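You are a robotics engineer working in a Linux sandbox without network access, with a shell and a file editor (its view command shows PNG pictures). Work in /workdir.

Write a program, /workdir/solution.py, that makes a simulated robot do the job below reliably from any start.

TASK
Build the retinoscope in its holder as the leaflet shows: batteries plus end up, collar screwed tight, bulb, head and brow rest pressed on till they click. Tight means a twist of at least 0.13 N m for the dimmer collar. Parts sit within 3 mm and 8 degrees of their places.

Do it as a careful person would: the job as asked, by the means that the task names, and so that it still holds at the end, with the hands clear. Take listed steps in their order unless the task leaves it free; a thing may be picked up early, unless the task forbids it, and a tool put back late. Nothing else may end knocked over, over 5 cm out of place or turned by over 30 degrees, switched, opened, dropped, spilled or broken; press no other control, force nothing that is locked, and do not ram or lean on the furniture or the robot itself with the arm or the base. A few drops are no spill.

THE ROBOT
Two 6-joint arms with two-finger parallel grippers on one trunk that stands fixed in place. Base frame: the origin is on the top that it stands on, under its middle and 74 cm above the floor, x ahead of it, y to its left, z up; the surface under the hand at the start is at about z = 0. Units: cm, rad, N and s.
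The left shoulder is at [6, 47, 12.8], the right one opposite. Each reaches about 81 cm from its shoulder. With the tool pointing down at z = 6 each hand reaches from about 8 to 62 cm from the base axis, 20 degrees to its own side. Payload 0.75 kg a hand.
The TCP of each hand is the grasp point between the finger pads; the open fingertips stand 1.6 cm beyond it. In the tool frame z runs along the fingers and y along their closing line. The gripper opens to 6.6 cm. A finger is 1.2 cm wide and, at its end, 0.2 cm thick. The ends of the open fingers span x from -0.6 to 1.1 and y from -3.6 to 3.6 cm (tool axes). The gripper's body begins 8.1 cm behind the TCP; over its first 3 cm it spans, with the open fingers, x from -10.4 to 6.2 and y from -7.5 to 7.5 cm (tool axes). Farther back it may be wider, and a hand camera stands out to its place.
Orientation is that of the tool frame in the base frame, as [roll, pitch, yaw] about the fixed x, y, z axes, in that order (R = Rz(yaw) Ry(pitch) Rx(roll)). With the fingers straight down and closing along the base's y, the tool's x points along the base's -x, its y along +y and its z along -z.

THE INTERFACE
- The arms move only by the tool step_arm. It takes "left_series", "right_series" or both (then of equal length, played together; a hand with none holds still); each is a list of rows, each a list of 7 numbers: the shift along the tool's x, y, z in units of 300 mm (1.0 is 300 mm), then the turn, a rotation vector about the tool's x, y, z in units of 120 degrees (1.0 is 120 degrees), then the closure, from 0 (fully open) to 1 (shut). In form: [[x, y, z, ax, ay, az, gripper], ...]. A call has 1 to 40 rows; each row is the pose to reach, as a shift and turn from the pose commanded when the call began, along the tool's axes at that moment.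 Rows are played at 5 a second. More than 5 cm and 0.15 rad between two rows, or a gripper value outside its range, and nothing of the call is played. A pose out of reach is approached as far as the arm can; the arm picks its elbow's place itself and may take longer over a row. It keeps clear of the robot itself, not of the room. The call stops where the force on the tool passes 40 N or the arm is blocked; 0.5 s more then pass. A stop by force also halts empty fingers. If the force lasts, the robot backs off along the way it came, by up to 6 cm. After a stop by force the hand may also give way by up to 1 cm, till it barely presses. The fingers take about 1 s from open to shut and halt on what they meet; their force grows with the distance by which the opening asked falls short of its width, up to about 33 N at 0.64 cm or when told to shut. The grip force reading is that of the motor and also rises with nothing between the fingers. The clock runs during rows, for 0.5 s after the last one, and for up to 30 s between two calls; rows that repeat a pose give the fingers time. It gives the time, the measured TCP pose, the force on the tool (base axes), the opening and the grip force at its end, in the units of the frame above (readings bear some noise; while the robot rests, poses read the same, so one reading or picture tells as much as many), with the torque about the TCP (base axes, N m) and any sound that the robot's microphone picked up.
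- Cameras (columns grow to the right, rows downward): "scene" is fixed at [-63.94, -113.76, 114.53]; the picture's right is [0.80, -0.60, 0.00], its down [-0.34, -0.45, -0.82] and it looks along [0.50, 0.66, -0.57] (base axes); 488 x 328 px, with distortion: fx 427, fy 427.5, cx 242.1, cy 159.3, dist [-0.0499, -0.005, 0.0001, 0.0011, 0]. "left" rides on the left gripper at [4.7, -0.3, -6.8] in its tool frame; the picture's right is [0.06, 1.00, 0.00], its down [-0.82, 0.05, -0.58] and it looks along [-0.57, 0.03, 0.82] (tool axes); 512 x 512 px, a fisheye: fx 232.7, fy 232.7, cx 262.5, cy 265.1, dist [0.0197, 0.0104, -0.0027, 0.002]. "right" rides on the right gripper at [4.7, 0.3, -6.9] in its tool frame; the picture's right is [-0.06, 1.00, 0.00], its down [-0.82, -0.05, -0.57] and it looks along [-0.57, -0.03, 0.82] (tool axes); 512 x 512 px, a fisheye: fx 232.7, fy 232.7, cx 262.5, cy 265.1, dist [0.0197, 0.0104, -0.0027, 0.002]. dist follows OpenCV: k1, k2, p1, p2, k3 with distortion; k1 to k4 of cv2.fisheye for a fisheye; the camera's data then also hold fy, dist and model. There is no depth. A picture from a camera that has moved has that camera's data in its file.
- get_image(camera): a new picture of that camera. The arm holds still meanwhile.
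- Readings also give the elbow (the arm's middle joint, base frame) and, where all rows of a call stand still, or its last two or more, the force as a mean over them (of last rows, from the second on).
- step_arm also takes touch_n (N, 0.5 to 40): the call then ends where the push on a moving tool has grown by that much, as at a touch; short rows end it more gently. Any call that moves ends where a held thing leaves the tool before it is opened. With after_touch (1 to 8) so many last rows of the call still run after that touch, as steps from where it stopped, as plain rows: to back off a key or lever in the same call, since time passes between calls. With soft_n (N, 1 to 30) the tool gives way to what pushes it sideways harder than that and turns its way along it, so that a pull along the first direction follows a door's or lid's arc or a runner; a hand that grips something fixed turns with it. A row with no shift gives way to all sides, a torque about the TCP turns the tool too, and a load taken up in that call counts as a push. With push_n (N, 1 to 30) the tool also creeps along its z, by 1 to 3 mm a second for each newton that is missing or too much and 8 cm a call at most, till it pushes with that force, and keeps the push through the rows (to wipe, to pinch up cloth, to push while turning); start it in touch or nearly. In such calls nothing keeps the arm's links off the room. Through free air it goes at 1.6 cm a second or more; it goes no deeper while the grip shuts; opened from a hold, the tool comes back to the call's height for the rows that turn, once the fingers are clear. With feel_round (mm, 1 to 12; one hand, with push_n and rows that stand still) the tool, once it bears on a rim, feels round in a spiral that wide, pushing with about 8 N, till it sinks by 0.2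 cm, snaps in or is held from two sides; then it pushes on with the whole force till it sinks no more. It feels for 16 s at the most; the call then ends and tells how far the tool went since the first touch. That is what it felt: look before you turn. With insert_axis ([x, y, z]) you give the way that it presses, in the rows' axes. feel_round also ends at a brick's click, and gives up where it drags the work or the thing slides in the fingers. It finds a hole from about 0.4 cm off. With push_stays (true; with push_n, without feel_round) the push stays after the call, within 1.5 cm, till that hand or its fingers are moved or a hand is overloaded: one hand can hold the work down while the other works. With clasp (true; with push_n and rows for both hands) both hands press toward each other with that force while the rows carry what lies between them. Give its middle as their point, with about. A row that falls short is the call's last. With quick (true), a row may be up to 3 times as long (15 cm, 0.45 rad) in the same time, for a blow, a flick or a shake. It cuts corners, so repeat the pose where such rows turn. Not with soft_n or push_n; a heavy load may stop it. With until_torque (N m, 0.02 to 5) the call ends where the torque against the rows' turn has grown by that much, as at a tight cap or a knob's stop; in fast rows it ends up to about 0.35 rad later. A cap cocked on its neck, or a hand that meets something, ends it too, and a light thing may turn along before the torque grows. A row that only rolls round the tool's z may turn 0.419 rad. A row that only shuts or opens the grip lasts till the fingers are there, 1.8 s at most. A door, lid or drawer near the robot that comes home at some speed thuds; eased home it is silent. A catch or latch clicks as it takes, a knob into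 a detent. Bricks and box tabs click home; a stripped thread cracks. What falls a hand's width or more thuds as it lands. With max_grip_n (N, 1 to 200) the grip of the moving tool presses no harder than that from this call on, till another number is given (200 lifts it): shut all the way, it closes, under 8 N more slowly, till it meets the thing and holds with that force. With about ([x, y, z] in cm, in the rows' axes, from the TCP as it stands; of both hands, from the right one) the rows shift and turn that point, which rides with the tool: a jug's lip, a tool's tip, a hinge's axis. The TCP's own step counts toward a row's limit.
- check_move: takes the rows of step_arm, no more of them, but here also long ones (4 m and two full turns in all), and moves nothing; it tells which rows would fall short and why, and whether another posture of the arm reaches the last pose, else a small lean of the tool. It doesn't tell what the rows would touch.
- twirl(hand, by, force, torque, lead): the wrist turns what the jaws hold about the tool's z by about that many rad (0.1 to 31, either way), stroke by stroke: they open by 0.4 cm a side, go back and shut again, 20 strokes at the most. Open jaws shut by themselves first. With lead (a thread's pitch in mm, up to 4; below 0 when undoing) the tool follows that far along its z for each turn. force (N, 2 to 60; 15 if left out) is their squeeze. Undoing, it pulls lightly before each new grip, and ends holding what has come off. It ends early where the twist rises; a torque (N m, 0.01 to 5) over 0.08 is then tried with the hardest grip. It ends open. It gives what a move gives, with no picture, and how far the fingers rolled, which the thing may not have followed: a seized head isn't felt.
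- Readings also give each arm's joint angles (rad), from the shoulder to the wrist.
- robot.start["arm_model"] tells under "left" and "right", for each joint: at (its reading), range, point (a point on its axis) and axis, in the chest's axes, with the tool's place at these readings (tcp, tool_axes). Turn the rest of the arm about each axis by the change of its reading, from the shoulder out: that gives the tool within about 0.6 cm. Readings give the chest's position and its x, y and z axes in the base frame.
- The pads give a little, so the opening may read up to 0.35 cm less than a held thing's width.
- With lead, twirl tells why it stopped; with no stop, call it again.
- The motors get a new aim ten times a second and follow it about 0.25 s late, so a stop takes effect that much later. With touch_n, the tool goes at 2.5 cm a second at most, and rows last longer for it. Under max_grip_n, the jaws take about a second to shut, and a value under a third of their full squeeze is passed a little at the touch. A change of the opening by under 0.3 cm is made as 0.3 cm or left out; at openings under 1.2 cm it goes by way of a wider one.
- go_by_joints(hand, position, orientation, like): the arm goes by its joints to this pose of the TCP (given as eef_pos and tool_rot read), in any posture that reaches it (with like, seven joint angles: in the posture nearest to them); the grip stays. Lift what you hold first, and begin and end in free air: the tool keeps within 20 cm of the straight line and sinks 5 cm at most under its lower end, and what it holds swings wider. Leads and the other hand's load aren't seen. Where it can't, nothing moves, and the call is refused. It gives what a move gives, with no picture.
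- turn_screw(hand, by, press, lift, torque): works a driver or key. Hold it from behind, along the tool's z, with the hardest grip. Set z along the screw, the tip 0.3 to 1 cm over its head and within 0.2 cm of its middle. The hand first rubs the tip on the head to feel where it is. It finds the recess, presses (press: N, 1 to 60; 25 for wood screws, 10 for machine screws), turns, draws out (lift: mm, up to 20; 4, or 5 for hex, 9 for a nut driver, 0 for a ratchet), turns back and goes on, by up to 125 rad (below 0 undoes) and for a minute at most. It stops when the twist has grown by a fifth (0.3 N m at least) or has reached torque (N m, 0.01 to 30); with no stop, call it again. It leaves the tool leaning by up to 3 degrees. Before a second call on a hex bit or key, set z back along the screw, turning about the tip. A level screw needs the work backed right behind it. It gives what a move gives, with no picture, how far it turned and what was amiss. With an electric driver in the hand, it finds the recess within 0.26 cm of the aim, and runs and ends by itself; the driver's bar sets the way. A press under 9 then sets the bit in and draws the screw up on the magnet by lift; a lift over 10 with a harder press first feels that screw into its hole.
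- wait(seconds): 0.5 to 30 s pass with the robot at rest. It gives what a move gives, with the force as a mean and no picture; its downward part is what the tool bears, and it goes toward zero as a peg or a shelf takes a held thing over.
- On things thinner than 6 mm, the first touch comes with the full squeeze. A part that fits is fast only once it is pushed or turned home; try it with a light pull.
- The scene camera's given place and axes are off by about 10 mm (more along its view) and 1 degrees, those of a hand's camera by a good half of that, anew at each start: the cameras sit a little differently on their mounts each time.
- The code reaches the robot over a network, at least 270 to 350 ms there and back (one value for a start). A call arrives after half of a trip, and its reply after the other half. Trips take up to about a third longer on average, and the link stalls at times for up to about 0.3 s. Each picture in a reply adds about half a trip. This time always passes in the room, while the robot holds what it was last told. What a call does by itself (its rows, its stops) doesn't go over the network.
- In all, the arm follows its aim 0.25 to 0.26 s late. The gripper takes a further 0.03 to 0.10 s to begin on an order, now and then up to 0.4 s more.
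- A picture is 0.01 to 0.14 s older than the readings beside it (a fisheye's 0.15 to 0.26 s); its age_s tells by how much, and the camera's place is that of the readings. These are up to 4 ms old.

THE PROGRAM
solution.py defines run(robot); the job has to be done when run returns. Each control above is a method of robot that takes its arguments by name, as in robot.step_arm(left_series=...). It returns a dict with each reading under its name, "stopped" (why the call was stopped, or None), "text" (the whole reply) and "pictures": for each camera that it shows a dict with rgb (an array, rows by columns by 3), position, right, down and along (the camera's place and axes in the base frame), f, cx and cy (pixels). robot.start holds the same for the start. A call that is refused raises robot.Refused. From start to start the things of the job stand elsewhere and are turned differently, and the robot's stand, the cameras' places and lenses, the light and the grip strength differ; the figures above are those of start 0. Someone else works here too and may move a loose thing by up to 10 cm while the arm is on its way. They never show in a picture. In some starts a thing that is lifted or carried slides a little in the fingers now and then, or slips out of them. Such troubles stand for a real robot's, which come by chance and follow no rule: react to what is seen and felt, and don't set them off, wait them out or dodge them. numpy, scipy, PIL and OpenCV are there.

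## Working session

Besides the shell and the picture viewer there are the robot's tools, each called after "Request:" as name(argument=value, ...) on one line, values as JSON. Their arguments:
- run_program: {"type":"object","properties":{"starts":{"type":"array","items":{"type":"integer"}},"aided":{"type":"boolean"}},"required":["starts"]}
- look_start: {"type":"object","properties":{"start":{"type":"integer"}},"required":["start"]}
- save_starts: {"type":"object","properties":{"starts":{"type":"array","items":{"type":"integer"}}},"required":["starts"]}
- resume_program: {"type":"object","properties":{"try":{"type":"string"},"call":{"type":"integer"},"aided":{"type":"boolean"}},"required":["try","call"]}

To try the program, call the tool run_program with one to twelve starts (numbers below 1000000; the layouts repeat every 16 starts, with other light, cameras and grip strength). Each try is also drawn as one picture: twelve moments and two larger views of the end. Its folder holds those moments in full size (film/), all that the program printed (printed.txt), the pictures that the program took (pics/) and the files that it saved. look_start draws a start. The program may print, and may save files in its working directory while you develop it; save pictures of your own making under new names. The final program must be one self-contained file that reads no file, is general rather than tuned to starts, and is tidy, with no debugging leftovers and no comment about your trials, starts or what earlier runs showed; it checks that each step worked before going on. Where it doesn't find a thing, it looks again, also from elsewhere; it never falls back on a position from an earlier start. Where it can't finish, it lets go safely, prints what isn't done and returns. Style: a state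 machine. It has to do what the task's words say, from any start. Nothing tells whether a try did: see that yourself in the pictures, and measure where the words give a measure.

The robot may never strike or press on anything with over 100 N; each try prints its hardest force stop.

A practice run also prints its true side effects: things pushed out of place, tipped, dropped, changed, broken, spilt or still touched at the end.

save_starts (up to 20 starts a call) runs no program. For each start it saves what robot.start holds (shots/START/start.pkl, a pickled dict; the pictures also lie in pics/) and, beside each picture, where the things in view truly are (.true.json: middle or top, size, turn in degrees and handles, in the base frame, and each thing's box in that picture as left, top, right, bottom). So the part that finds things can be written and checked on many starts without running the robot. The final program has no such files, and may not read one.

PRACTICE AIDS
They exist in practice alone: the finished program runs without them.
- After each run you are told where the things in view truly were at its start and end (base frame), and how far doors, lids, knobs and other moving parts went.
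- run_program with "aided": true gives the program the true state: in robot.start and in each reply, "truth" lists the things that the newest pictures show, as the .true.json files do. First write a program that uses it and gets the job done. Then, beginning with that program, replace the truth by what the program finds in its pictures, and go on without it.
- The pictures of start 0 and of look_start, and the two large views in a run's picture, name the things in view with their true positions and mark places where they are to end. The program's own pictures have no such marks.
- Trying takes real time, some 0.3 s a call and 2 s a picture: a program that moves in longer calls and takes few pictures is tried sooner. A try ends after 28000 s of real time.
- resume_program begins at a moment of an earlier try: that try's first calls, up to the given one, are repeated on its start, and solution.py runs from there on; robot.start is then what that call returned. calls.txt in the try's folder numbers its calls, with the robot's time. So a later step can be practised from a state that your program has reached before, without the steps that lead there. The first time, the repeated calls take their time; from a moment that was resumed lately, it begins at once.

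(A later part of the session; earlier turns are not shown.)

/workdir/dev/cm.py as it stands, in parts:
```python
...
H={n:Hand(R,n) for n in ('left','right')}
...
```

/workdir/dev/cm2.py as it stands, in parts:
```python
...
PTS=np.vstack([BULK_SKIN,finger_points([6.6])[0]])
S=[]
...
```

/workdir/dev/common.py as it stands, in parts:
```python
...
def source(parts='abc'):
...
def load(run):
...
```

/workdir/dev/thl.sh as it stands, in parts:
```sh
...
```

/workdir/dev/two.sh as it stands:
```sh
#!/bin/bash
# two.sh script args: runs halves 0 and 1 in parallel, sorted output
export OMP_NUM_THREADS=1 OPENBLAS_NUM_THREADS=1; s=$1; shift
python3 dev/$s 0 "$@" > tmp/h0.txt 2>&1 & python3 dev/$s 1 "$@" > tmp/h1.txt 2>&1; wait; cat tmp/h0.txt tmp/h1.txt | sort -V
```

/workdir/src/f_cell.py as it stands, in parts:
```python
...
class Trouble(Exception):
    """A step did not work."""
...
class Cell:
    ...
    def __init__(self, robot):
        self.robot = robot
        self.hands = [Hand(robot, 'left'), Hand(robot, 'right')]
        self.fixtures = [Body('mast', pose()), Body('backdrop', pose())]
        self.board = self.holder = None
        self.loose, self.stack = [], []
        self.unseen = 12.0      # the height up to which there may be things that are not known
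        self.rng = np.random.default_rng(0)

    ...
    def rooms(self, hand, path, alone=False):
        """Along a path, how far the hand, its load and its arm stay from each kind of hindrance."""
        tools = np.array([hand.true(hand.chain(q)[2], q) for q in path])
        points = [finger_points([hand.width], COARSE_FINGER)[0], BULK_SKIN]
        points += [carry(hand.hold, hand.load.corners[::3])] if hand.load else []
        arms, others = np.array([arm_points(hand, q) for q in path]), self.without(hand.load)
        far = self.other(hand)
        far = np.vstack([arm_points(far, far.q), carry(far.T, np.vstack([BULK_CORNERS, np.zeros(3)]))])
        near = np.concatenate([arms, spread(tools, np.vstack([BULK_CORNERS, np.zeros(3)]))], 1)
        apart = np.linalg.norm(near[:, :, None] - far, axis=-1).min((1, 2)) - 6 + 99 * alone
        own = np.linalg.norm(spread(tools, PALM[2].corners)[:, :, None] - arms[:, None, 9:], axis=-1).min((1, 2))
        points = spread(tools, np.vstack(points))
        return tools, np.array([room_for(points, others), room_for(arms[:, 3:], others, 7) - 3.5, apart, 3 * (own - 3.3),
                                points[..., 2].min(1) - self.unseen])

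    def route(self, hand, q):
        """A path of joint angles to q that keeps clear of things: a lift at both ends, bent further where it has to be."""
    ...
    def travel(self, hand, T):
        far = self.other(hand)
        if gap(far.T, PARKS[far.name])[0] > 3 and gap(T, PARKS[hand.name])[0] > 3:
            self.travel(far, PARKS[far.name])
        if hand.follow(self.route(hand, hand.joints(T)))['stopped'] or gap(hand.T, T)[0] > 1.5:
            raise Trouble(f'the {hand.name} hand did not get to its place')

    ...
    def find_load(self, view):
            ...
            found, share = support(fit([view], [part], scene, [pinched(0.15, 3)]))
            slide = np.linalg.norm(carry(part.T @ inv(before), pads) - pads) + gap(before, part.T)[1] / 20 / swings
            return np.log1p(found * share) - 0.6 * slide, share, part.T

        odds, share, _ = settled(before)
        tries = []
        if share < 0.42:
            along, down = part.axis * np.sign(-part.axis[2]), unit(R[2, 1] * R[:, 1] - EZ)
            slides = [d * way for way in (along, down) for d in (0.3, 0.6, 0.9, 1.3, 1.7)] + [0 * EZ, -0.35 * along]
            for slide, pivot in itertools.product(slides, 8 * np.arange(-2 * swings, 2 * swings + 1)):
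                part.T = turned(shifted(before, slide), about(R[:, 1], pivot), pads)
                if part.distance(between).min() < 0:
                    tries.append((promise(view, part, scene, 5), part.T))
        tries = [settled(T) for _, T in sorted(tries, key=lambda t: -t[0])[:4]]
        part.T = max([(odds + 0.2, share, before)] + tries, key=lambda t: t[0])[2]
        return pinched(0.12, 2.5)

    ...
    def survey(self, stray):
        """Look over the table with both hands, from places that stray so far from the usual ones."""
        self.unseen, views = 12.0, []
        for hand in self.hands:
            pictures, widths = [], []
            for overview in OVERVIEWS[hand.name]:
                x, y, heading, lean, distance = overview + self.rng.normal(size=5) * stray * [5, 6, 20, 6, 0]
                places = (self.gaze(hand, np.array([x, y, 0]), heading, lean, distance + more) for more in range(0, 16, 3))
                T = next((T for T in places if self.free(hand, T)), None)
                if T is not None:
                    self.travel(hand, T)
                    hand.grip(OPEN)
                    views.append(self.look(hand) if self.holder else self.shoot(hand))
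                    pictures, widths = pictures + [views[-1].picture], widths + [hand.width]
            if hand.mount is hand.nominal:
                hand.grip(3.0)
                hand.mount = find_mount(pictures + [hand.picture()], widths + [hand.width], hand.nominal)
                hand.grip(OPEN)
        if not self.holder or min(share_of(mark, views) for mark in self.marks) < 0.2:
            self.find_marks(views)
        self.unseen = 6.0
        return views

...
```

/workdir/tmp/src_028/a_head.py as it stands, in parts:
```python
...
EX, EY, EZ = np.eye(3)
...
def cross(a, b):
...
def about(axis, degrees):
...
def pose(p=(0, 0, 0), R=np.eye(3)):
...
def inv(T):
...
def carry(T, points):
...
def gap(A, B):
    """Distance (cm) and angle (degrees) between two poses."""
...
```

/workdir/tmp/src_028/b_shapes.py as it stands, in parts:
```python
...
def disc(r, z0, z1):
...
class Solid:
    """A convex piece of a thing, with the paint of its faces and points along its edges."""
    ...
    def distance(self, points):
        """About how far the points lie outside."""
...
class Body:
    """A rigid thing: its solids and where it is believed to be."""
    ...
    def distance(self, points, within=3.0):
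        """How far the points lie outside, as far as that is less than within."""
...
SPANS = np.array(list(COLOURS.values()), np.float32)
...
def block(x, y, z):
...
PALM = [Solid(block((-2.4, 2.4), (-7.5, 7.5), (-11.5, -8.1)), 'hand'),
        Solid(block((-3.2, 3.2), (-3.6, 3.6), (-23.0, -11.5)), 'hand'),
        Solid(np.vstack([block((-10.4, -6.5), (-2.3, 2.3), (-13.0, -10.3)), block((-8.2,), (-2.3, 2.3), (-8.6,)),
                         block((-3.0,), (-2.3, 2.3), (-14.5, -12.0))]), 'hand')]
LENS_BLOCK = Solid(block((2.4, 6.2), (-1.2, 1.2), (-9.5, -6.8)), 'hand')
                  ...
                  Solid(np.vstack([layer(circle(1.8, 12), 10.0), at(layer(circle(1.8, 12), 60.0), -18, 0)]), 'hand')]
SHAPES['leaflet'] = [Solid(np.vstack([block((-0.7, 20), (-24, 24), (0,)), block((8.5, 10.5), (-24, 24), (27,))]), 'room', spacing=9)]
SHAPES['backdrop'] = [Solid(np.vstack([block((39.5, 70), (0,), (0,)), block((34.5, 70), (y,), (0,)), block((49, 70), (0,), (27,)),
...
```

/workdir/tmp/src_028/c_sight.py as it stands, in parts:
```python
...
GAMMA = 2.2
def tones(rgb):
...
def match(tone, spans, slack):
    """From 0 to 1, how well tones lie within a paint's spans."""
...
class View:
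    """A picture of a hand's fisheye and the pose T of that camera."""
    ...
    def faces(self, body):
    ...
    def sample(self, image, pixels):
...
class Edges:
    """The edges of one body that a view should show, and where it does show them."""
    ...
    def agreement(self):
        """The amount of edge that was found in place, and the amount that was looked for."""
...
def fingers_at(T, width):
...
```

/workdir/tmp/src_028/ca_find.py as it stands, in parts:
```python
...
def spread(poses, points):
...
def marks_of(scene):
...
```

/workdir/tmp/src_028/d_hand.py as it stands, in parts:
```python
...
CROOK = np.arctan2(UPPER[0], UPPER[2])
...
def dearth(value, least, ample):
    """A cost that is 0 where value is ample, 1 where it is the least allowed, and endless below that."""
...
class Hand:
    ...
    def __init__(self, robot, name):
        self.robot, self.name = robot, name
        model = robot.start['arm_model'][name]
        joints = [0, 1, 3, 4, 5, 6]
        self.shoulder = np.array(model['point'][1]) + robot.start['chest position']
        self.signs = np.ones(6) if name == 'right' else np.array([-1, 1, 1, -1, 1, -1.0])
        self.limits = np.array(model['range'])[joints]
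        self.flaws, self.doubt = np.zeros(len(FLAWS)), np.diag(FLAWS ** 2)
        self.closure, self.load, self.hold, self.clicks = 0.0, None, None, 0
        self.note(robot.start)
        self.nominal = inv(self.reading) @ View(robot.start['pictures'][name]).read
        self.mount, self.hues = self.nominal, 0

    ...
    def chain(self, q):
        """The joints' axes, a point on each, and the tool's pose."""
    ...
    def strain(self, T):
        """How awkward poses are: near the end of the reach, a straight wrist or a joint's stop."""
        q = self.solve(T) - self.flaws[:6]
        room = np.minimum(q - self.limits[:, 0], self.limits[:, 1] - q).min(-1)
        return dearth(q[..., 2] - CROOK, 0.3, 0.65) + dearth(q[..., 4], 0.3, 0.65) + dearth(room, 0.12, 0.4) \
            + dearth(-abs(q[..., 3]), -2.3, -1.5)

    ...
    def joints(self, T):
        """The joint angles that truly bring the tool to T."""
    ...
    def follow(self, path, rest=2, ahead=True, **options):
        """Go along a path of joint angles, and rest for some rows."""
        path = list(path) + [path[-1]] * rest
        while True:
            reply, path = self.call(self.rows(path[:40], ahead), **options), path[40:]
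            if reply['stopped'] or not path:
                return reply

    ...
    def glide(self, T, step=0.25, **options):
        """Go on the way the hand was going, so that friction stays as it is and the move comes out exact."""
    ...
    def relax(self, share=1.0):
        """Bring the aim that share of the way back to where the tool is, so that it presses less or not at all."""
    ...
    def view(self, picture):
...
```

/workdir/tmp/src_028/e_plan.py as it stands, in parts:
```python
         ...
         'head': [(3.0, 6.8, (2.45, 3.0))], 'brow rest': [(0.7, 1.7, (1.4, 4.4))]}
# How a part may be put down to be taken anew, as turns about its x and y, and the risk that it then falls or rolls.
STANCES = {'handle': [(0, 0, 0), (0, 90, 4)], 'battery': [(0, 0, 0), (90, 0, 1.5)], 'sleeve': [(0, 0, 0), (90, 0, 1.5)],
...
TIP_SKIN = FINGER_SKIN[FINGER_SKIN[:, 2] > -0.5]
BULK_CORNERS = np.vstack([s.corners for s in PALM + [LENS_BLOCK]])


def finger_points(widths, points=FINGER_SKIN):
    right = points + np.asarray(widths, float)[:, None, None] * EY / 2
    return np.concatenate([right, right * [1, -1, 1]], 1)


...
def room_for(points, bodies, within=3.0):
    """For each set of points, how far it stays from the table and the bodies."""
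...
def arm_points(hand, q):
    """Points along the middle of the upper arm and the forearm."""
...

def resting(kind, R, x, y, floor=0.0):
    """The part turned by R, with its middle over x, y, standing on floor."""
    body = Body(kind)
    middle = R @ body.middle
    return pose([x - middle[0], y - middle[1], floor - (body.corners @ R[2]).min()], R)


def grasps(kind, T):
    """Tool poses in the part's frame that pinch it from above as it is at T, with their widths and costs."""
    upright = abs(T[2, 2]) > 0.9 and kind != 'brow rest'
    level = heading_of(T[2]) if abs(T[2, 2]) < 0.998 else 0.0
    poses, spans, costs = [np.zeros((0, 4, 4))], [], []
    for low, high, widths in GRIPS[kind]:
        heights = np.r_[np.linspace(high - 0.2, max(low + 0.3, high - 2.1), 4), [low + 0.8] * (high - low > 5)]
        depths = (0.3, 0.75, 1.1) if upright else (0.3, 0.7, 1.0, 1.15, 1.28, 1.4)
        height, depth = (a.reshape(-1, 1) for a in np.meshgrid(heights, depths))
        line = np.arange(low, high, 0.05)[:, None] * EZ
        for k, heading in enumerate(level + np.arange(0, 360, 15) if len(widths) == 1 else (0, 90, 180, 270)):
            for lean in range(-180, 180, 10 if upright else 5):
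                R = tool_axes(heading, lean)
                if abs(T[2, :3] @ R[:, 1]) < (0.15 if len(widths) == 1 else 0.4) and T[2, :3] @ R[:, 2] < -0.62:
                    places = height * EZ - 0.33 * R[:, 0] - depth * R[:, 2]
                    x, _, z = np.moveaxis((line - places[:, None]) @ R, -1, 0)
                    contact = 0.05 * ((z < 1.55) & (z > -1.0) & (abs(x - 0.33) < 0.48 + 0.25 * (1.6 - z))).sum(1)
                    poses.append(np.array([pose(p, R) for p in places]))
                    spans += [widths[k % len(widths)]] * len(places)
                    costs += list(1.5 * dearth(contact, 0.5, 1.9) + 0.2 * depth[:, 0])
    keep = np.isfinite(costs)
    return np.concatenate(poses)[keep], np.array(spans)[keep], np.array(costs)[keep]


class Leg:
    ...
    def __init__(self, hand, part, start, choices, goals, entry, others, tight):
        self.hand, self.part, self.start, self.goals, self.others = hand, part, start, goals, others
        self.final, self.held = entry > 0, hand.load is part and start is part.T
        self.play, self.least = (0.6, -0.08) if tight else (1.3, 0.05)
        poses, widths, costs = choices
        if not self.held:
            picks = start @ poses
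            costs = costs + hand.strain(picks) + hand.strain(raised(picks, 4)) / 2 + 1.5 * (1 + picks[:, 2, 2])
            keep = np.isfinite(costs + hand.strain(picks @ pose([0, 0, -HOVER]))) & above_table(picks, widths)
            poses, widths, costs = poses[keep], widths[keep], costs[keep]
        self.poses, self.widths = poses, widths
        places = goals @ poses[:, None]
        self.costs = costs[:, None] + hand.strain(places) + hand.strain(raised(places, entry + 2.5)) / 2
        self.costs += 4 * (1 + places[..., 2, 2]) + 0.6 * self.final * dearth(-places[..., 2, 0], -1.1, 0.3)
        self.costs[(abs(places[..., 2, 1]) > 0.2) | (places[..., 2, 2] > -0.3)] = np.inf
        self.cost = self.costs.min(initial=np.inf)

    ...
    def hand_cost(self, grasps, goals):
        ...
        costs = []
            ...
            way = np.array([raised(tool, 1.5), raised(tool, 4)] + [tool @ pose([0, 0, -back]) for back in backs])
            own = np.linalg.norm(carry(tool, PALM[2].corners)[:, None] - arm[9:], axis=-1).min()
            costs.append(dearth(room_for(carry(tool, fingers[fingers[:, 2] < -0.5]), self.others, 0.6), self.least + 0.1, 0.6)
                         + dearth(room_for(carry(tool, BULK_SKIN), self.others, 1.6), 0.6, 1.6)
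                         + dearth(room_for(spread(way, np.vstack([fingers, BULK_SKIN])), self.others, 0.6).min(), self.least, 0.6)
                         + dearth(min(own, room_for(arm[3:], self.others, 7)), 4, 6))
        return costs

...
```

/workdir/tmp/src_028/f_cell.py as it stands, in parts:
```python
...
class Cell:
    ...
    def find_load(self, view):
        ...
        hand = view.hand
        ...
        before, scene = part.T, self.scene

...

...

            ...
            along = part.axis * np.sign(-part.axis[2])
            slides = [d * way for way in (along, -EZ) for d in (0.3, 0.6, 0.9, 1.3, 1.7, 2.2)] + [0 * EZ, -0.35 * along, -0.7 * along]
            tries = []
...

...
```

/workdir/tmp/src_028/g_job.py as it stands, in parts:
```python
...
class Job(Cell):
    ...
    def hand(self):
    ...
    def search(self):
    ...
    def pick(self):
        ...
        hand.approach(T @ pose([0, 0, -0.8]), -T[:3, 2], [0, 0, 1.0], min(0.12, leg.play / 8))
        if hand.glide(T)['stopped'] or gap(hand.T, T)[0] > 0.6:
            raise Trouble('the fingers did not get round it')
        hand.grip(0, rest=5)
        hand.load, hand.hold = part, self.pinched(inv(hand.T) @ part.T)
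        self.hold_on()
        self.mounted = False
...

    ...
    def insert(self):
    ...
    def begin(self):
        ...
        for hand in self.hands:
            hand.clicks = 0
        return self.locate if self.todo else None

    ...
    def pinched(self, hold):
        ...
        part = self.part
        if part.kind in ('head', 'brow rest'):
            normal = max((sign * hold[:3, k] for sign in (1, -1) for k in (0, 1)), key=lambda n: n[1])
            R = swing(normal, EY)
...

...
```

```bash
cd /workdir && export OMP_NUM_THREADS=1 OPENBLAS_NUM_THREADS=1 && python3 - <<'E'
import sys; sys.path.insert(0,'dev'); from ed import *
sub('src/f_cell.py',"+ [0 * EZ, -0.35 * along]","+ [0 * EZ, -0.35 * along, -0.7 * along]")
E
cat > dev/v2.py <<'E'
def profiles(self, reach):
        offsets = np.arange(-reach - 3, reach + 3.1, 0.5)
        line = self.pixels[:, None] + offsets[None, :, None] * self.normals[:, None]
        side = self.normals[:, None, ::-1] * [1.2, -1.2]
        colours = sum(self.view.sample(self.view.rgb, line + k * side) for k in (-1, 0, 1)) / 3
        light = (colours / 150) ** GAMMA
        slope = np.linalg.norm(light[:, 7:-5] - light[:, 5:-7], axis=-1)
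        contrast = np.linalg.norm(colours[:, 7:-5] - colours[:, 5:-7], axis=-1)
        tone, look = tones(colours), 1.0
        for paints, own, part in zip(self.paints, self.own, (tone[:, 1:-11], tone[:, 11:-1])):
            floor = np.where(own, 0.05, 0.3)[:, None]
            spans=SPANS[paints].copy(); spans[own,0,0]-=0.8
            look = look * (floor + (1 - floor) * match(part, spans[:, None], (0.3, 0.08, 0.09)))
        return offsets[6:-6], slope, look * contrast / (contrast + 12)
Edges.profiles=profiles
E
bash dev/thl.sh "a s"; V=v2.py bash dev/thl.sh "a s"
```

```text
28_10 brow a-9  |90 0.3>0.3 t10 18/0.42 |91 0.3>0.4 t8 30/0.64 |92 0.2>0.4 t7 29/0.65 |93 0.2>0.4 t7 26/0.62
28_11 brow a-45  |81 0.4>0.2 t0 10/0.22 |82 0.6>0.3 t4 19/0.37 |83 0.5>0.2 t5 20/0.41 |84 0.6>0.2 t6 21/0.43
n 396 prior mean 0.203  fit mean 0.202  >0.5: 4  tilt mean 0.92 >4: 11
n 266 recovered(<0.3) 0.80 side(<0.25) 0.85 worse 4 ha 0.69/0.76 ba 0.92/1.00 sl 0.96/0.96 co 0.96/0.96 bu 0.60/0.66 he 0.92/0.92 br 0.65/0.75 | a>30 0.68/0.70
28_10 brow a-9  |90 0.3>0.3 t10 19/0.43 |91 0.3>0.4 t8 30/0.64 |92 0.2>0.4 t7 29/0.65 |93 0.2>0.4 t7 26/0.62
28_10 hand a0  |11 0.1>0.2 t0 66/0.44 |12 0.1>0.3 t1 39/0.25 |13 0.2>0.6 t2 41/0.36
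28_11 brow a-45  |81 0.4>0.2 t2 21/0.43 |82 0.6>0.3 t5 20/0.41 |83 0.5>0.2 t5 21/0.42 |84 0.6>0.2 t6 23/0.46
n 396 prior mean 0.203  fit mean 0.203  >0.5: 5  tilt mean 0.94 >4: 11
n 266 recovered(<0.3) 0.80 side(<0.25) 0.85 worse 3 ha 0.69/0.76 ba 0.96/1.00 sl 0.96/0.96 co 0.92/0.96 bu 0.60/0.66 he 0.89/0.92 br 0.68/0.72 | a>30 0.68/0.68
```

```bash
cd /workdir && export OMP_NUM_THREADS=1 OPENBLAS_NUM_THREADS=1 && python3 - <<'E'
import sys; sys.path.insert(0,'dev'); from ed import *
sub('src/b_shapes.py',"SHAPES['leaflet'] =","SHAPES['pedestal'] = [Solid(disc(11.9, 0, 9.6), 'hand', spacing=9)]      # with the room that the robot keeps around it\nSHAPES['leaflet'] =")
sub('src/e_plan.py','''def resting(kind''','''def own_room(tools, arms):
    """How far the hand stays from the middle of its forearm; the thicker upper arm counts as nearer."""
    def least(points, line):
        return np.linalg.norm(spread(tools, points)[..., None, :] - line[..., None, :, :], axis=-1).min((-1, -2))
    return np.minimum(least(PALM[2].corners, arms[..., 9:, :]), least(HAND_CORNERS, arms[..., :9, :]) - 2.4)


def resting(kind''')
sub('src/e_plan.py','''def finger_points(''','''HAND_CORNERS = np.vstack([BULK_CORNERS, block((0,), (-5, 5), (-4, 1))])


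def finger_points(''')
sub('src/e_plan.py',"BULK_CORNERS = np.vstack([s.corners for s in PALM + [LENS_BLOCK]])\n\n\n","BULK_CORNERS = np.vstack([s.corners for s in PALM + [LENS_BLOCK]])\n")
sub('src/e_plan.py',"            own = np.linalg.norm(carry(tool, PALM[2].corners)[:, None] - arm[9:], axis=-1).min()\n","")
sub('src/e_plan.py',"dearth(min(own, room_for(arm[3:], self.others, 7)), 4, 6))","dearth(min(own_room(tool, arm), room_for(arm[3:], self.others, 7)), 4, 6))")
sub('src/e_plan.py',"0.6 * self.final * dearth(","1.5 * self.final * dearth(")
sub('src/f_cell.py',"        own = np.linalg.norm(spread(tools, PALM[2].corners)[:, :, None] - arms[:, None, 9:], axis=-1).min((1, 2))\n","")
sub('src/f_cell.py',"""apart, 3 * (own - 3.3),
                                points[..., 2].min(1) - self.unseen])""","""apart,
                                3 * (own_room(tools, arms) - 3.3), points[..., 2].min(1) - self.unseen])""")
sub('src/f_cell.py',"self.fixtures = [Body('mast', pose()), Body('backdrop', pose())]","self.fixtures = [Body('mast', pose()), Body('backdrop', pose())]\n        self.fixtures += [Body('pedestal', pose(hand.shoulder * [1, 1, 0])) for hand in self.hands]")
E
grep -n "def disc\|def circle" -A4 src/b_shapes.py | head -14
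python3 - <<'E'
import sys; sys.path.insert(0,'dev')
from cm2 import *
fx=[Body('mast',pose())]+[Body('pedestal',pose(h.shoulder*[1,1,0])) for h in H.values()]
out=[]
for n,q,y in S:
    h=H[n]; T=h.chain(q)[2]; arm=arm_points(h,q); P=carry(T,PTS)
    r=[min(b.distance(P,3).min() for b in fx[1:]),fx[0].distance(P,3).min(),own_room(T,arm)-3.3,fx[0].distance(arm[3:],7).min()-3.5]
    out.append([y]+r)
    if y and min(r)>0: print(n[0],q,np.array(r),T[:3,3])
out=np.array(out); m=out[:,1:].min(1); y=out[:,0]>0
print('hits caught',(m[y]<0).mean(),(m[y]<0.6).mean(),'free flagged',(m[~y]<0).mean())
E
cat dev/tp.py | head -30; cat dev/tpall.sh
```

```text
5:def circle(r, n=28):
6-    a = (np.arange(n) + 0.5) * 2 * np.pi / n
7-    return r * (1 + (np.pi / n) ** 2 / 3) * np.c_[np.cos(a), np.sin(a)]
8-
9-
--
33:def disc(r, z0, z1):
34-    return prism(circle(r, 28 if r > 0.7 else 16), z0, z1)
35-
36-
37-class Solid:
r [ 1.63  0.19  1.84 -0.25  1.09 -1.48] [3.   1.68 3.35 3.5 ] [ 7.96 -7.61  8.5 ]
r [ 2.16  0.34  2.12 -0.77  1.32 -0.57] [3.   3.   3.35 3.5 ] [  2.22 -16.98   3.27]
l [-1.63  0.35  1.37  0.04  1.64 -0.57] [3.   0.1  3.35 3.5 ] [ 4.18  5.64 14.82]
l [-1.91  0.03  1.31  0.53  1.81  1.41] [3.   3.   2.67 3.5 ] [ 3.44 10.28 31.94]
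r [ 1.66  0.32  1.24 -0.37  1.63 -1.26] [3.   0.68 3.35 3.5 ] [ 9.43 -2.54 21.01]
l [-1.86  0.07  1.53  0.48  1.62  0.27] [3.   0.07 3.35 3.5 ] [ 4.29  9.26 23.74]
r [ 1.9  -0.1   2.12 -0.93  0.58  1.28] [3.   0.21 3.35 3.5 ] [ 0.65 -4.21 17.36]
l [-1.64  0.13  1.71  0.12  1.26  0.77] [3.   0.11 3.35 3.5 ] [ 5.45  7.15 14.02]
hits caught 0.9420289855072463 0.9710144927536232 free flagged 0.06977777777777777
from cal import *
exec(source('ef'))
HOME={'handle':(1.2,2.2),'battery':(9.8,2.2),'collar':(11.3,0.7),'bulb':(13.0,1.0),'sleeve':(12.4,3.8),'head':(14.0,2.3),'brow rest':(20.2,0.6)}
def text(l):
    P=l.start@l.grasp; Q=l.goal@l.grasp; f=lambda T:'%4d/%3d'%(heading_of(cross(T[:3,1],EZ)),np.degrees(np.arctan2(-T[2,0],-T[2,2])))
    return '%s %s->%s w%.1f c%.1f'%(l.hand.name[0],f(P),f(Q),l.width,l.cost)+' tight'*(l.play<1)
def layout(n): return [Body(k,T) for k,T in pickle.load(open('tmp/lay%d.pkl'%n,'rb'))]
if __name__=='__main__':
 kinds=[a for a in sys.argv[1:] if not a.isdigit()]
 for n in [int(a)%16 for a in sys.argv[1:] if a.isdigit()]:
    H=list(hands_for(f'start{n}').values()); B=layout(n); holder=B[1]; fixed=[Body('mast',pose()),Body('backdrop',pose())]
    for kind in ('handle','battery','battery','collar','bulb','sleeve','head','brow rest'):
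        part=[b for b in B if b.kind==kind and not hasattr(b,'done')][0]; z,entry=HOME[kind]; t=time.time(); goal=holder.T@pose([0,0,z])
        if not kinds or kind in kinds:
          l=plan(H,part,twins(kind,goal),entry,fixed+[b for b in B if b is not part])
          if kinds or l is None or not l.final or l.cost>5: print(' '.join(('%d %s t%d %.0fs '%(n,kind,angle(part.axis,EZ),time.time()-t)+('NONE' if l is None else text(l)+('' if l.final else '  THEN t%d '%angle(l.goal[:3,2],EZ)+(text(l.then) if l.then else 'stuck')))).split()),flush=True)
        part.T=goal if kind!='battery' else shifted(goal,[0,0,-4]); part.done=1
(timeout 280 python3 dev/tp.py 0 1 2 3 4 5 6 7 > tmp/p1.txt & timeout 280 python3 dev/tp.py 8 9 10 11 12 13 14 15 > tmp/p2.txt; wait); cat tmp/p1.txt tmp/p2.txt | awk '/^--/{n=$2;next}{print n,$0}' | tr -s ' ' > tmp/p.txt
```

```bash
cd /workdir && export OMP_NUM_THREADS=1 OPENBLAS_NUM_THREADS=1 && sed -i "s/fixed=\[Body('mast',pose()),Body('backdrop',pose())\]/fixed=[Body('mast',pose()),Body('backdrop',pose())]+[Body('pedestal',pose(h.shoulder*[1,1,0])) for h in H]/" dev/tp.py && time bash dev/tpall.sh; cat tmp/p.txt | cut -c1-130
```

```text
 0 head t91 4s l -77/ 7-> 0/ 7 w3.0 c0.5 THEN t91 l 179/-46-> -80/ 45 w3.0 c2.2
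 0 brow rest t89 2s r 103/ 0-> -90/ 0 w4.4 c0.9 THEN t89 l 89/-44-> -80/ 45 w4.4 c3.3
 1 battery t89 7s r 87/ 0-> 0/ 0 w2.6 c0.5 THEN t89 r 179/-39-> 45/ 49 w2.6 c2.0
 1 bulb t89 3s r -5/ 0-> 0/ 0 w1.2 c0.7 THEN t89 r 179/-29-> 45/ 59 w1.2 c4.3
 1 head t89 7s r 155/ 5-> 59/ 7 w3.0 c0.4 THEN t91 l -120/-41-> -59/ 50 w3.0 c2.4
 2 head t91 3s r 17/ 3-> 179/ 3 w3.0 c0.4 THEN t91 l 179/-41-> -14/ 50 w3.0 c2.0
 2 brow rest t89 2s r 89/ 0-> 0/ 0 w4.4 c0.9 THEN t89 l 179/-39-> -14/ 50 w4.4 c2.9
 3 bulb t89 4s r 138/ 0-> 119/ 0 w1.2 c0.9 THEN t89 r -60/-24-> 35/ 64 w1.2 c4.4
 4 brow rest t89 3s r 156/ 0-> 59/ 0 w4.4 c0.9 THEN t89 l 59/-29->-134/ 60 w4.4 c3.1
 6 bulb t89 3s r -43/ 19-> -58/-69 w1.2 c6.3
 7 brow rest t89 2s r 17/ 25-> 90/ 25 w4.4 c1.5 THEN t89 l -90/-44-> -66/ 45 w4.4 c2.9
 8 battery t89 7s r 89/ 0-> -60/ 0 w2.6 c0.4 THEN t89 r 119/-29-> 116/ 59 w2.6 c2.5
 8 head t91 6s r 74/-46-> 119/ 45 w3.0 c2.1 THEN t0 l -60/ 0-> -18/ 0 w3.0 c0.1
 8 brow rest t89 16s r -18/-44-> 59/ 45 w4.4 c5.0 THEN t0 l -120/ 5-> -18/ 5 w4.4 c0.8
 9 brow rest t179 10s r 89/-40-> 90/ 50 w4.4 c4.6 THEN t89 r 90/-24-> 140/ 64 w4.4 c3.7
 10 bulb t90 4s r 25/ 0-> 149/ 0 w1.2 c0.8 THEN t89 r 149/-29-> 39/ 59 w1.2 c4.3
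 10 brow rest t89 9s r 107/-34-> 29/ 55 w4.4 c4.4 THEN t0 l -150/ 5-> -5/ 4 w4.4 c0.8
 11 bulb t89 11s r -6/ 0-> 179/ 0 w1.2 c1.3 tight THEN t89 r 179/-29-> 105/ 59 w1.2 c4.3
 11 brow rest t108 3s r 120/ -5->-120/-24 w4.4 c1.7 THEN t89 l 59/-44->-149/ 45 w4.4 c2.8
 12 bulb t97 5s r 39/ -7-> 119/-14 w1.2 c1.5 THEN t89 r -60/-24-> 27/ 64 w1.2 c4.4
 12 brow rest t89 81s NONE
 13 head t89 4s r 102/-34->-120/-32 w3.0 c1.5 THEN t91 l 59/-41-> -41/ 50 w3.0 c2.0
 14 bulb t89 2s l -107/ 24->-159/-64 w1.2 c5.6
 15 bulb t89 3s r 72/ 5-> 149/ 5 w1.2 c0.9 THEN t89 r 149/-29-> 41/ 59 w1.2 c4.3
 15 brow rest t89 1s r 105/ 20->-138/-69 w4.4 c5.3
real	2m59.991s
user	4m19.532s
sys	0m0.712s
```

```bash
cd /workdir && export OMP_NUM_THREADS=1 OPENBLAS_NUM_THREADS=1 && python3 - <<'E'
import sys; sys.path.insert(0,'dev'); from ed import *
sub('src/e_plan.py',"# How a part may be put down","LENGTHS = {'battery': 5.0, 'sleeve': 3.0, 'brow rest': 1.8}     # of the parts that may be taken end to end when they lie\n# How a part may be put down")
sub('src/e_plan.py','''    keep = np.isfinite(costs)
    return np.concatenate(poses)''','''    if kind in LENGTHS and abs(T[2, 2]) < 0.35:
        for side, lean, depth in itertools.product((1, -1), range(-50, 51, 10), (0.3, 0.7, 1.0, 1.15)):
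            down = about(EZ, level + lean) @ -EX
            R = np.c_[cross(side * EZ, down), side * EZ, down]
            poses.append([pose(LENGTHS[kind] / 2 * EZ - 0.33 * R[:, 0] - depth * down, R)])
            spans, costs = spans + [LENGTHS[kind]], costs + [2 + 0.2 * depth]
    keep = np.isfinite(costs)
    return np.concatenate(poses)''')
sub('src/g_job.py','''        if part.kind in ('head', 'brow rest'):
            normal = max((sign * hold[:3, k] for sign in (1, -1) for k in (0, 1)), key=lambda n: n[1])''','''        if part.kind in ('head', 'brow rest') or abs(hold[1, 2]) > 0.7:
            normal = max([*hold[:3, :3].T, *-hold[:3, :3].T], key=lambda n: n[1])''')
# failure memory
sub('src/d_hand.py',"        self.closure, self.load, self.hold, self.clicks = 0.0, None, None, 0\n","        self.closure, self.load, self.hold, self.clicks = 0.0, None, None, 0\n        self.shunned = []       # poses at which something went wrong\n")
sub('src/d_hand.py','''near the end of the reach, a straight wrist or a joint's stop."""''','''near the end of the reach, a straight wrist, a joint's stop or an earlier mishap."""''')
sub('src/d_hand.py','''        return dearth(q[..., 2] - CROOK, 0.3, 0.65) + dearth(q[..., 4], 0.3, 0.65) + dearth(room, 0.12, 0.4) \\
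            + dearth(-abs(q[..., 3]), -2.3, -1.5)''','''        unlike = [(((T - other) * [2, 2, 2, 0.2]) ** 2).sum((-1, -2)) for other in self.shunned]
        return dearth(q[..., 2] - CROOK, 0.3, 0.65) + dearth(q[..., 4], 0.3, 0.65) + dearth(room, 0.12, 0.4) \\
            + dearth(-abs(q[..., 3]), -2.3, -1.5) + 3 * np.exp(-np.array(unlike) / 2).sum(0)''')
sub('src/f_cell.py','''        if hand.follow(self.route(hand, hand.joints(T)))['stopped'] or gap(hand.T, T)[0] > 1.5:
            raise Trouble(f'the {hand.name} hand did not get to its place')''','''        hand.shunned.append(T)
        if hand.follow(self.route(hand, hand.joints(T)))['stopped'] or gap(hand.T, T)[0] > 1.5:
            raise Trouble(f'the {hand.name} hand did not get to its place')
        hand.shunned.pop()''')
sub('src/g_job.py',"            hand.clicks = 0\n","            hand.clicks, hand.shunned = 0, []\n")
sub('src/g_job.py','''        for hand in self.hands:
            hand.relax()
            if hand.load and''','''        for hand in self.hands:
            hand.shunned.append(hand.T)
            hand.relax()
            if hand.load and''')
sub('src/d_hand.py',"            if reply['stopped'] or not path:","            if reply['stopped'] or not path or gap(self.reading, self.chain(path[0])[2])[1] > 15:")
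E
python3 dev/tp.py 12 "brow rest"; python3 dev/tp.py 8 9 10 "brow rest" battery;  f=runs/028_start10/printed.txt; grep -B12 -A8 "did not get round" $f | cut -c1-170
```

```text
12 brow rest t89 6s r 90/ -9-> -30/ -9 w1.8 c3.7 THEN t89 l 59/-29-> -47/ 59 w4.4 c3.1
8 battery t89 6s r 89/ 0-> -60/ 0 w2.6 c0.4 THEN t89 r 119/-29-> 116/ 59 w2.6 c2.5
8 battery t0 0s r -179/ 10-> 71/ 9 w2.6 c0.2
8 brow rest t89 14s r -18/-44-> 59/ 45 w4.4 c5.0 THEN t0 l -120/ 5-> -18/ 5 w4.4 c0.8
9 battery t0 0s l -82/ 20-> 35/ 19 w2.6 c0.4
9 battery t0 0s l -74/ 20-> 35/ 19 w2.6 c0.4
9 brow rest t179 9s r 89/-40-> 90/ 50 w4.4 c4.6 THEN t89 r 90/-24-> 140/ 64 w4.4 c3.7
10 battery t0 0s r 143/ 10-> 69/ 9 w2.6 c0.2
10 battery t0 0s r -170/ 10-> 69/ 9 w2.6 c0.2
10 brow rest t89 7s r 107/-34-> 29/ 55 w4.4 c4.4 THEN t0 l -150/ 5-> -5/ 4 w4.4 c0.8
  #51 l arm 0.02/0.2 marks [0.45 0.44] w6.59
  mounted 0.41 z12.94 aside 0.14 bulb [20.1 4.1 14.6] y-139 t1 /y-46 t0 err [0.09 0.10 -0.03]
== locate sleeve t706 call 313
  #52 l arm 0.14/0.2 marks [0.59 0.35] w6.59
  #53 l arm 0.16/0.3 marks [0.55 0.43] w6.59
  found 0.47 0.54 sleeve [12.9 -8.6 2.3] y0 t0 /y-90 t0 err [0.11 0.02 -0.00]
== pick sleeve t717 call 317
  leg l 60/0->-34/0 w2.8 c0.1 final
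  #54 l arm 0.05/0.2 marks [0.69 0.46] w4.07
     refit 0.05/0.1 0.45 sleeve [12.9 -8.6 2.3] y0 t0 /y-90 t0 err [0.07 -0.01 -0.00]
     approach [-0.02 -0.00 0.30] 0.6
     glide [0.03 -0.16 1.04] 0.5 F[-2 12 0]
!! SETBACK sleeve: the fingers did not get round it
== recover sleeve t742 call 331
== search sleeve t751 call 335
  #55 l arm 0.05/0.2 marks [0.74 0.48] w6.59
  #56 l arm 0.07/0.2 marks [0.61 0.44] w6.59
  #57 l arm 0.03/0.1 marks [0.66 0.45] w6.59
  #58 r arm 0.08/0.1 marks [0.63 0.50] w6.59
  #59 r arm 0.11/0.3 marks [0.63 0.49] w6.59
  #60 r arm 0.15/0.3 marks [0.63 0.50] w6.59
```

```bash
cd /workdir && export OMP_NUM_THREADS=1 OPENBLAS_NUM_THREADS=1 && python3 - <<'E'
import sys; sys.path.insert(0,'dev'); from ed import *
sub('src/d_hand.py'," or gap(self.reading, self.chain(path[0])[2])[1] > 15:",":")
sub('src/g_job.py','''        if hand.glide(T)['stopped'] or gap(hand.T, T)[0] > 0.6:
            raise Trouble('the fingers did not get round it')''','''        hand.glide(T)
        if gap(hand.T, T)[0] > 0.3 and hand.force[2] < 12:
            hand.glide(T)
        if gap(hand.T, T)[0] > 0.6 or hand.force[2] > 20:
            raise Trouble('the fingers did not get round it')''')
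E
grep -h -A3 "== pick" runs/02[678]*/printed.txt >/dev/null; for f in runs/02[678]*/printed.txt; do awk '/^== /{s=$2} s=="pick" && /glide/{print}' $f; done | sed 's/.*F\[//; s/\]//' | awk '{print $3}' | sort -n | uniq -c | tr '\n' ' '
cat > dev/tmk.py <<'E'
from common import *
exec(source('abc'))
half=int(sys.argv[1]); out=[]
for run in sorted(os.path.basename(r) for r in glob.glob('runs/02[78]_*'))[half::2]:
    for i,p in enumerate(load(run)[:110]):
        if 'scene' not in p or i<8: continue
        v=View(p); v.T=p['T']; v.blockers=fingers_at(p['T']@inv(p['mount']),p['width']); sc=[Body(k,T) for k,T in p['scene']]; row=[]
        for m in marks_of(sc):
            g=Edges(v,m,sc+v.blockers); g.search(2); f,w=g.agreement() if len(g.points) and v.faces(m) else (0,0); row+=[w,f/(w+1e-6)]
        out.append((run,i,p['tag'],*row))
pickle.dump(out,open('tmp/tmk%d.pkl'%half,'wb'))
E
bash dev/two.sh tmk.py; python3 - <<'E'
import pickle,numpy as np
R=[x for h in (0,1) for x in pickle.load(open('tmp/tmk%d.pkl'%h,'rb')) if len(x)==7]
G=[r for r in R if r[0]!='028_start8']
for n,k in (('board',3),('holder',5)):
    a=np.array([r[k:k+2] for r in G])
    for lo,hi in ((5,15),(15,30),(30,60),(60,999)):
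        s=a[(a[:,0]>lo)&(a[:,0]<=hi),1]; print(n,lo,hi,len(s),np.percentile(s,[0,1,5,50]).round(2))
    print([(r[0][1:],r[1],r[2],round(r[k]),round(r[k+1],2)) for r in G if r[k]>25 and r[k+1]<0.16][:12])
print([(r[1],*np.round(r[3:],2)) for r in R if r[0]=='028_start8' and r[1] in (9,10,11,12,13,14,26,27,29,31)])
E
```

```text
      3 -4       1 -3       1 -1       2 -0       5 0       6 1       6 2      24 3      79 4      25 5       2 6       1 7       2 8       1 12       1 28 board 5 15 12 [0.   0.   0.02 0.43]
board 15 30 18 [0.25 0.27 0.35 0.5 ]
board 30 60 46 [0.3  0.33 0.39 0.51]
board 60 999 1210 [0.11 0.37 0.44 0.54]
[('28_start11', 92, 'carry brow rest', 134, np.float64(0.11)), ('28_start11', 93, 'insert brow rest', 142, np.float64(0.13))]
holder 5 15 27 [0.02 0.05 0.17 0.43]
holder 15 30 85 [0.01 0.2  0.28 0.57]
holder 30 60 189 [0.19 0.23 0.32 0.51]
holder 60 999 934 [0.24 0.28 0.32 0.44]
[]
[(9, np.float64(170.04), np.float64(0.59), np.float64(142.14), np.float64(0.41)), (10, np.float64(72.97), np.float64(0.46), np.float64(190.93), np.float64(0.01)), (11, np.float64(70.35), np.float64(0.7), np.float64(146.74), np.float64(0.01)), (12, np.float64(118.9), np.float64(0.31), np.float64(24.22), np.float64(0.01)), (13, np.float64(102.21), np.float64(0.53), np.float64(155.05), np.float64(0.01)), (14, np.float64(140.38), np.float64(0.55), np.float64(141.84), np.float64(0.02)), (26, np.float64(95.58), np.float64(0.28), np.float64(124.46), np.float64(0.48)), (27, np.float64(66.38), np.float64(0.2), np.float64(150.32), np.float64(0.45)), (29, np.float64(182.69), np.float64(0.32), np.float64(81.67), np.float64(0.53)), (31, np.float64(241.59), np.float64(0.47), np.float64(42.23), np.float64(0.08))]
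```

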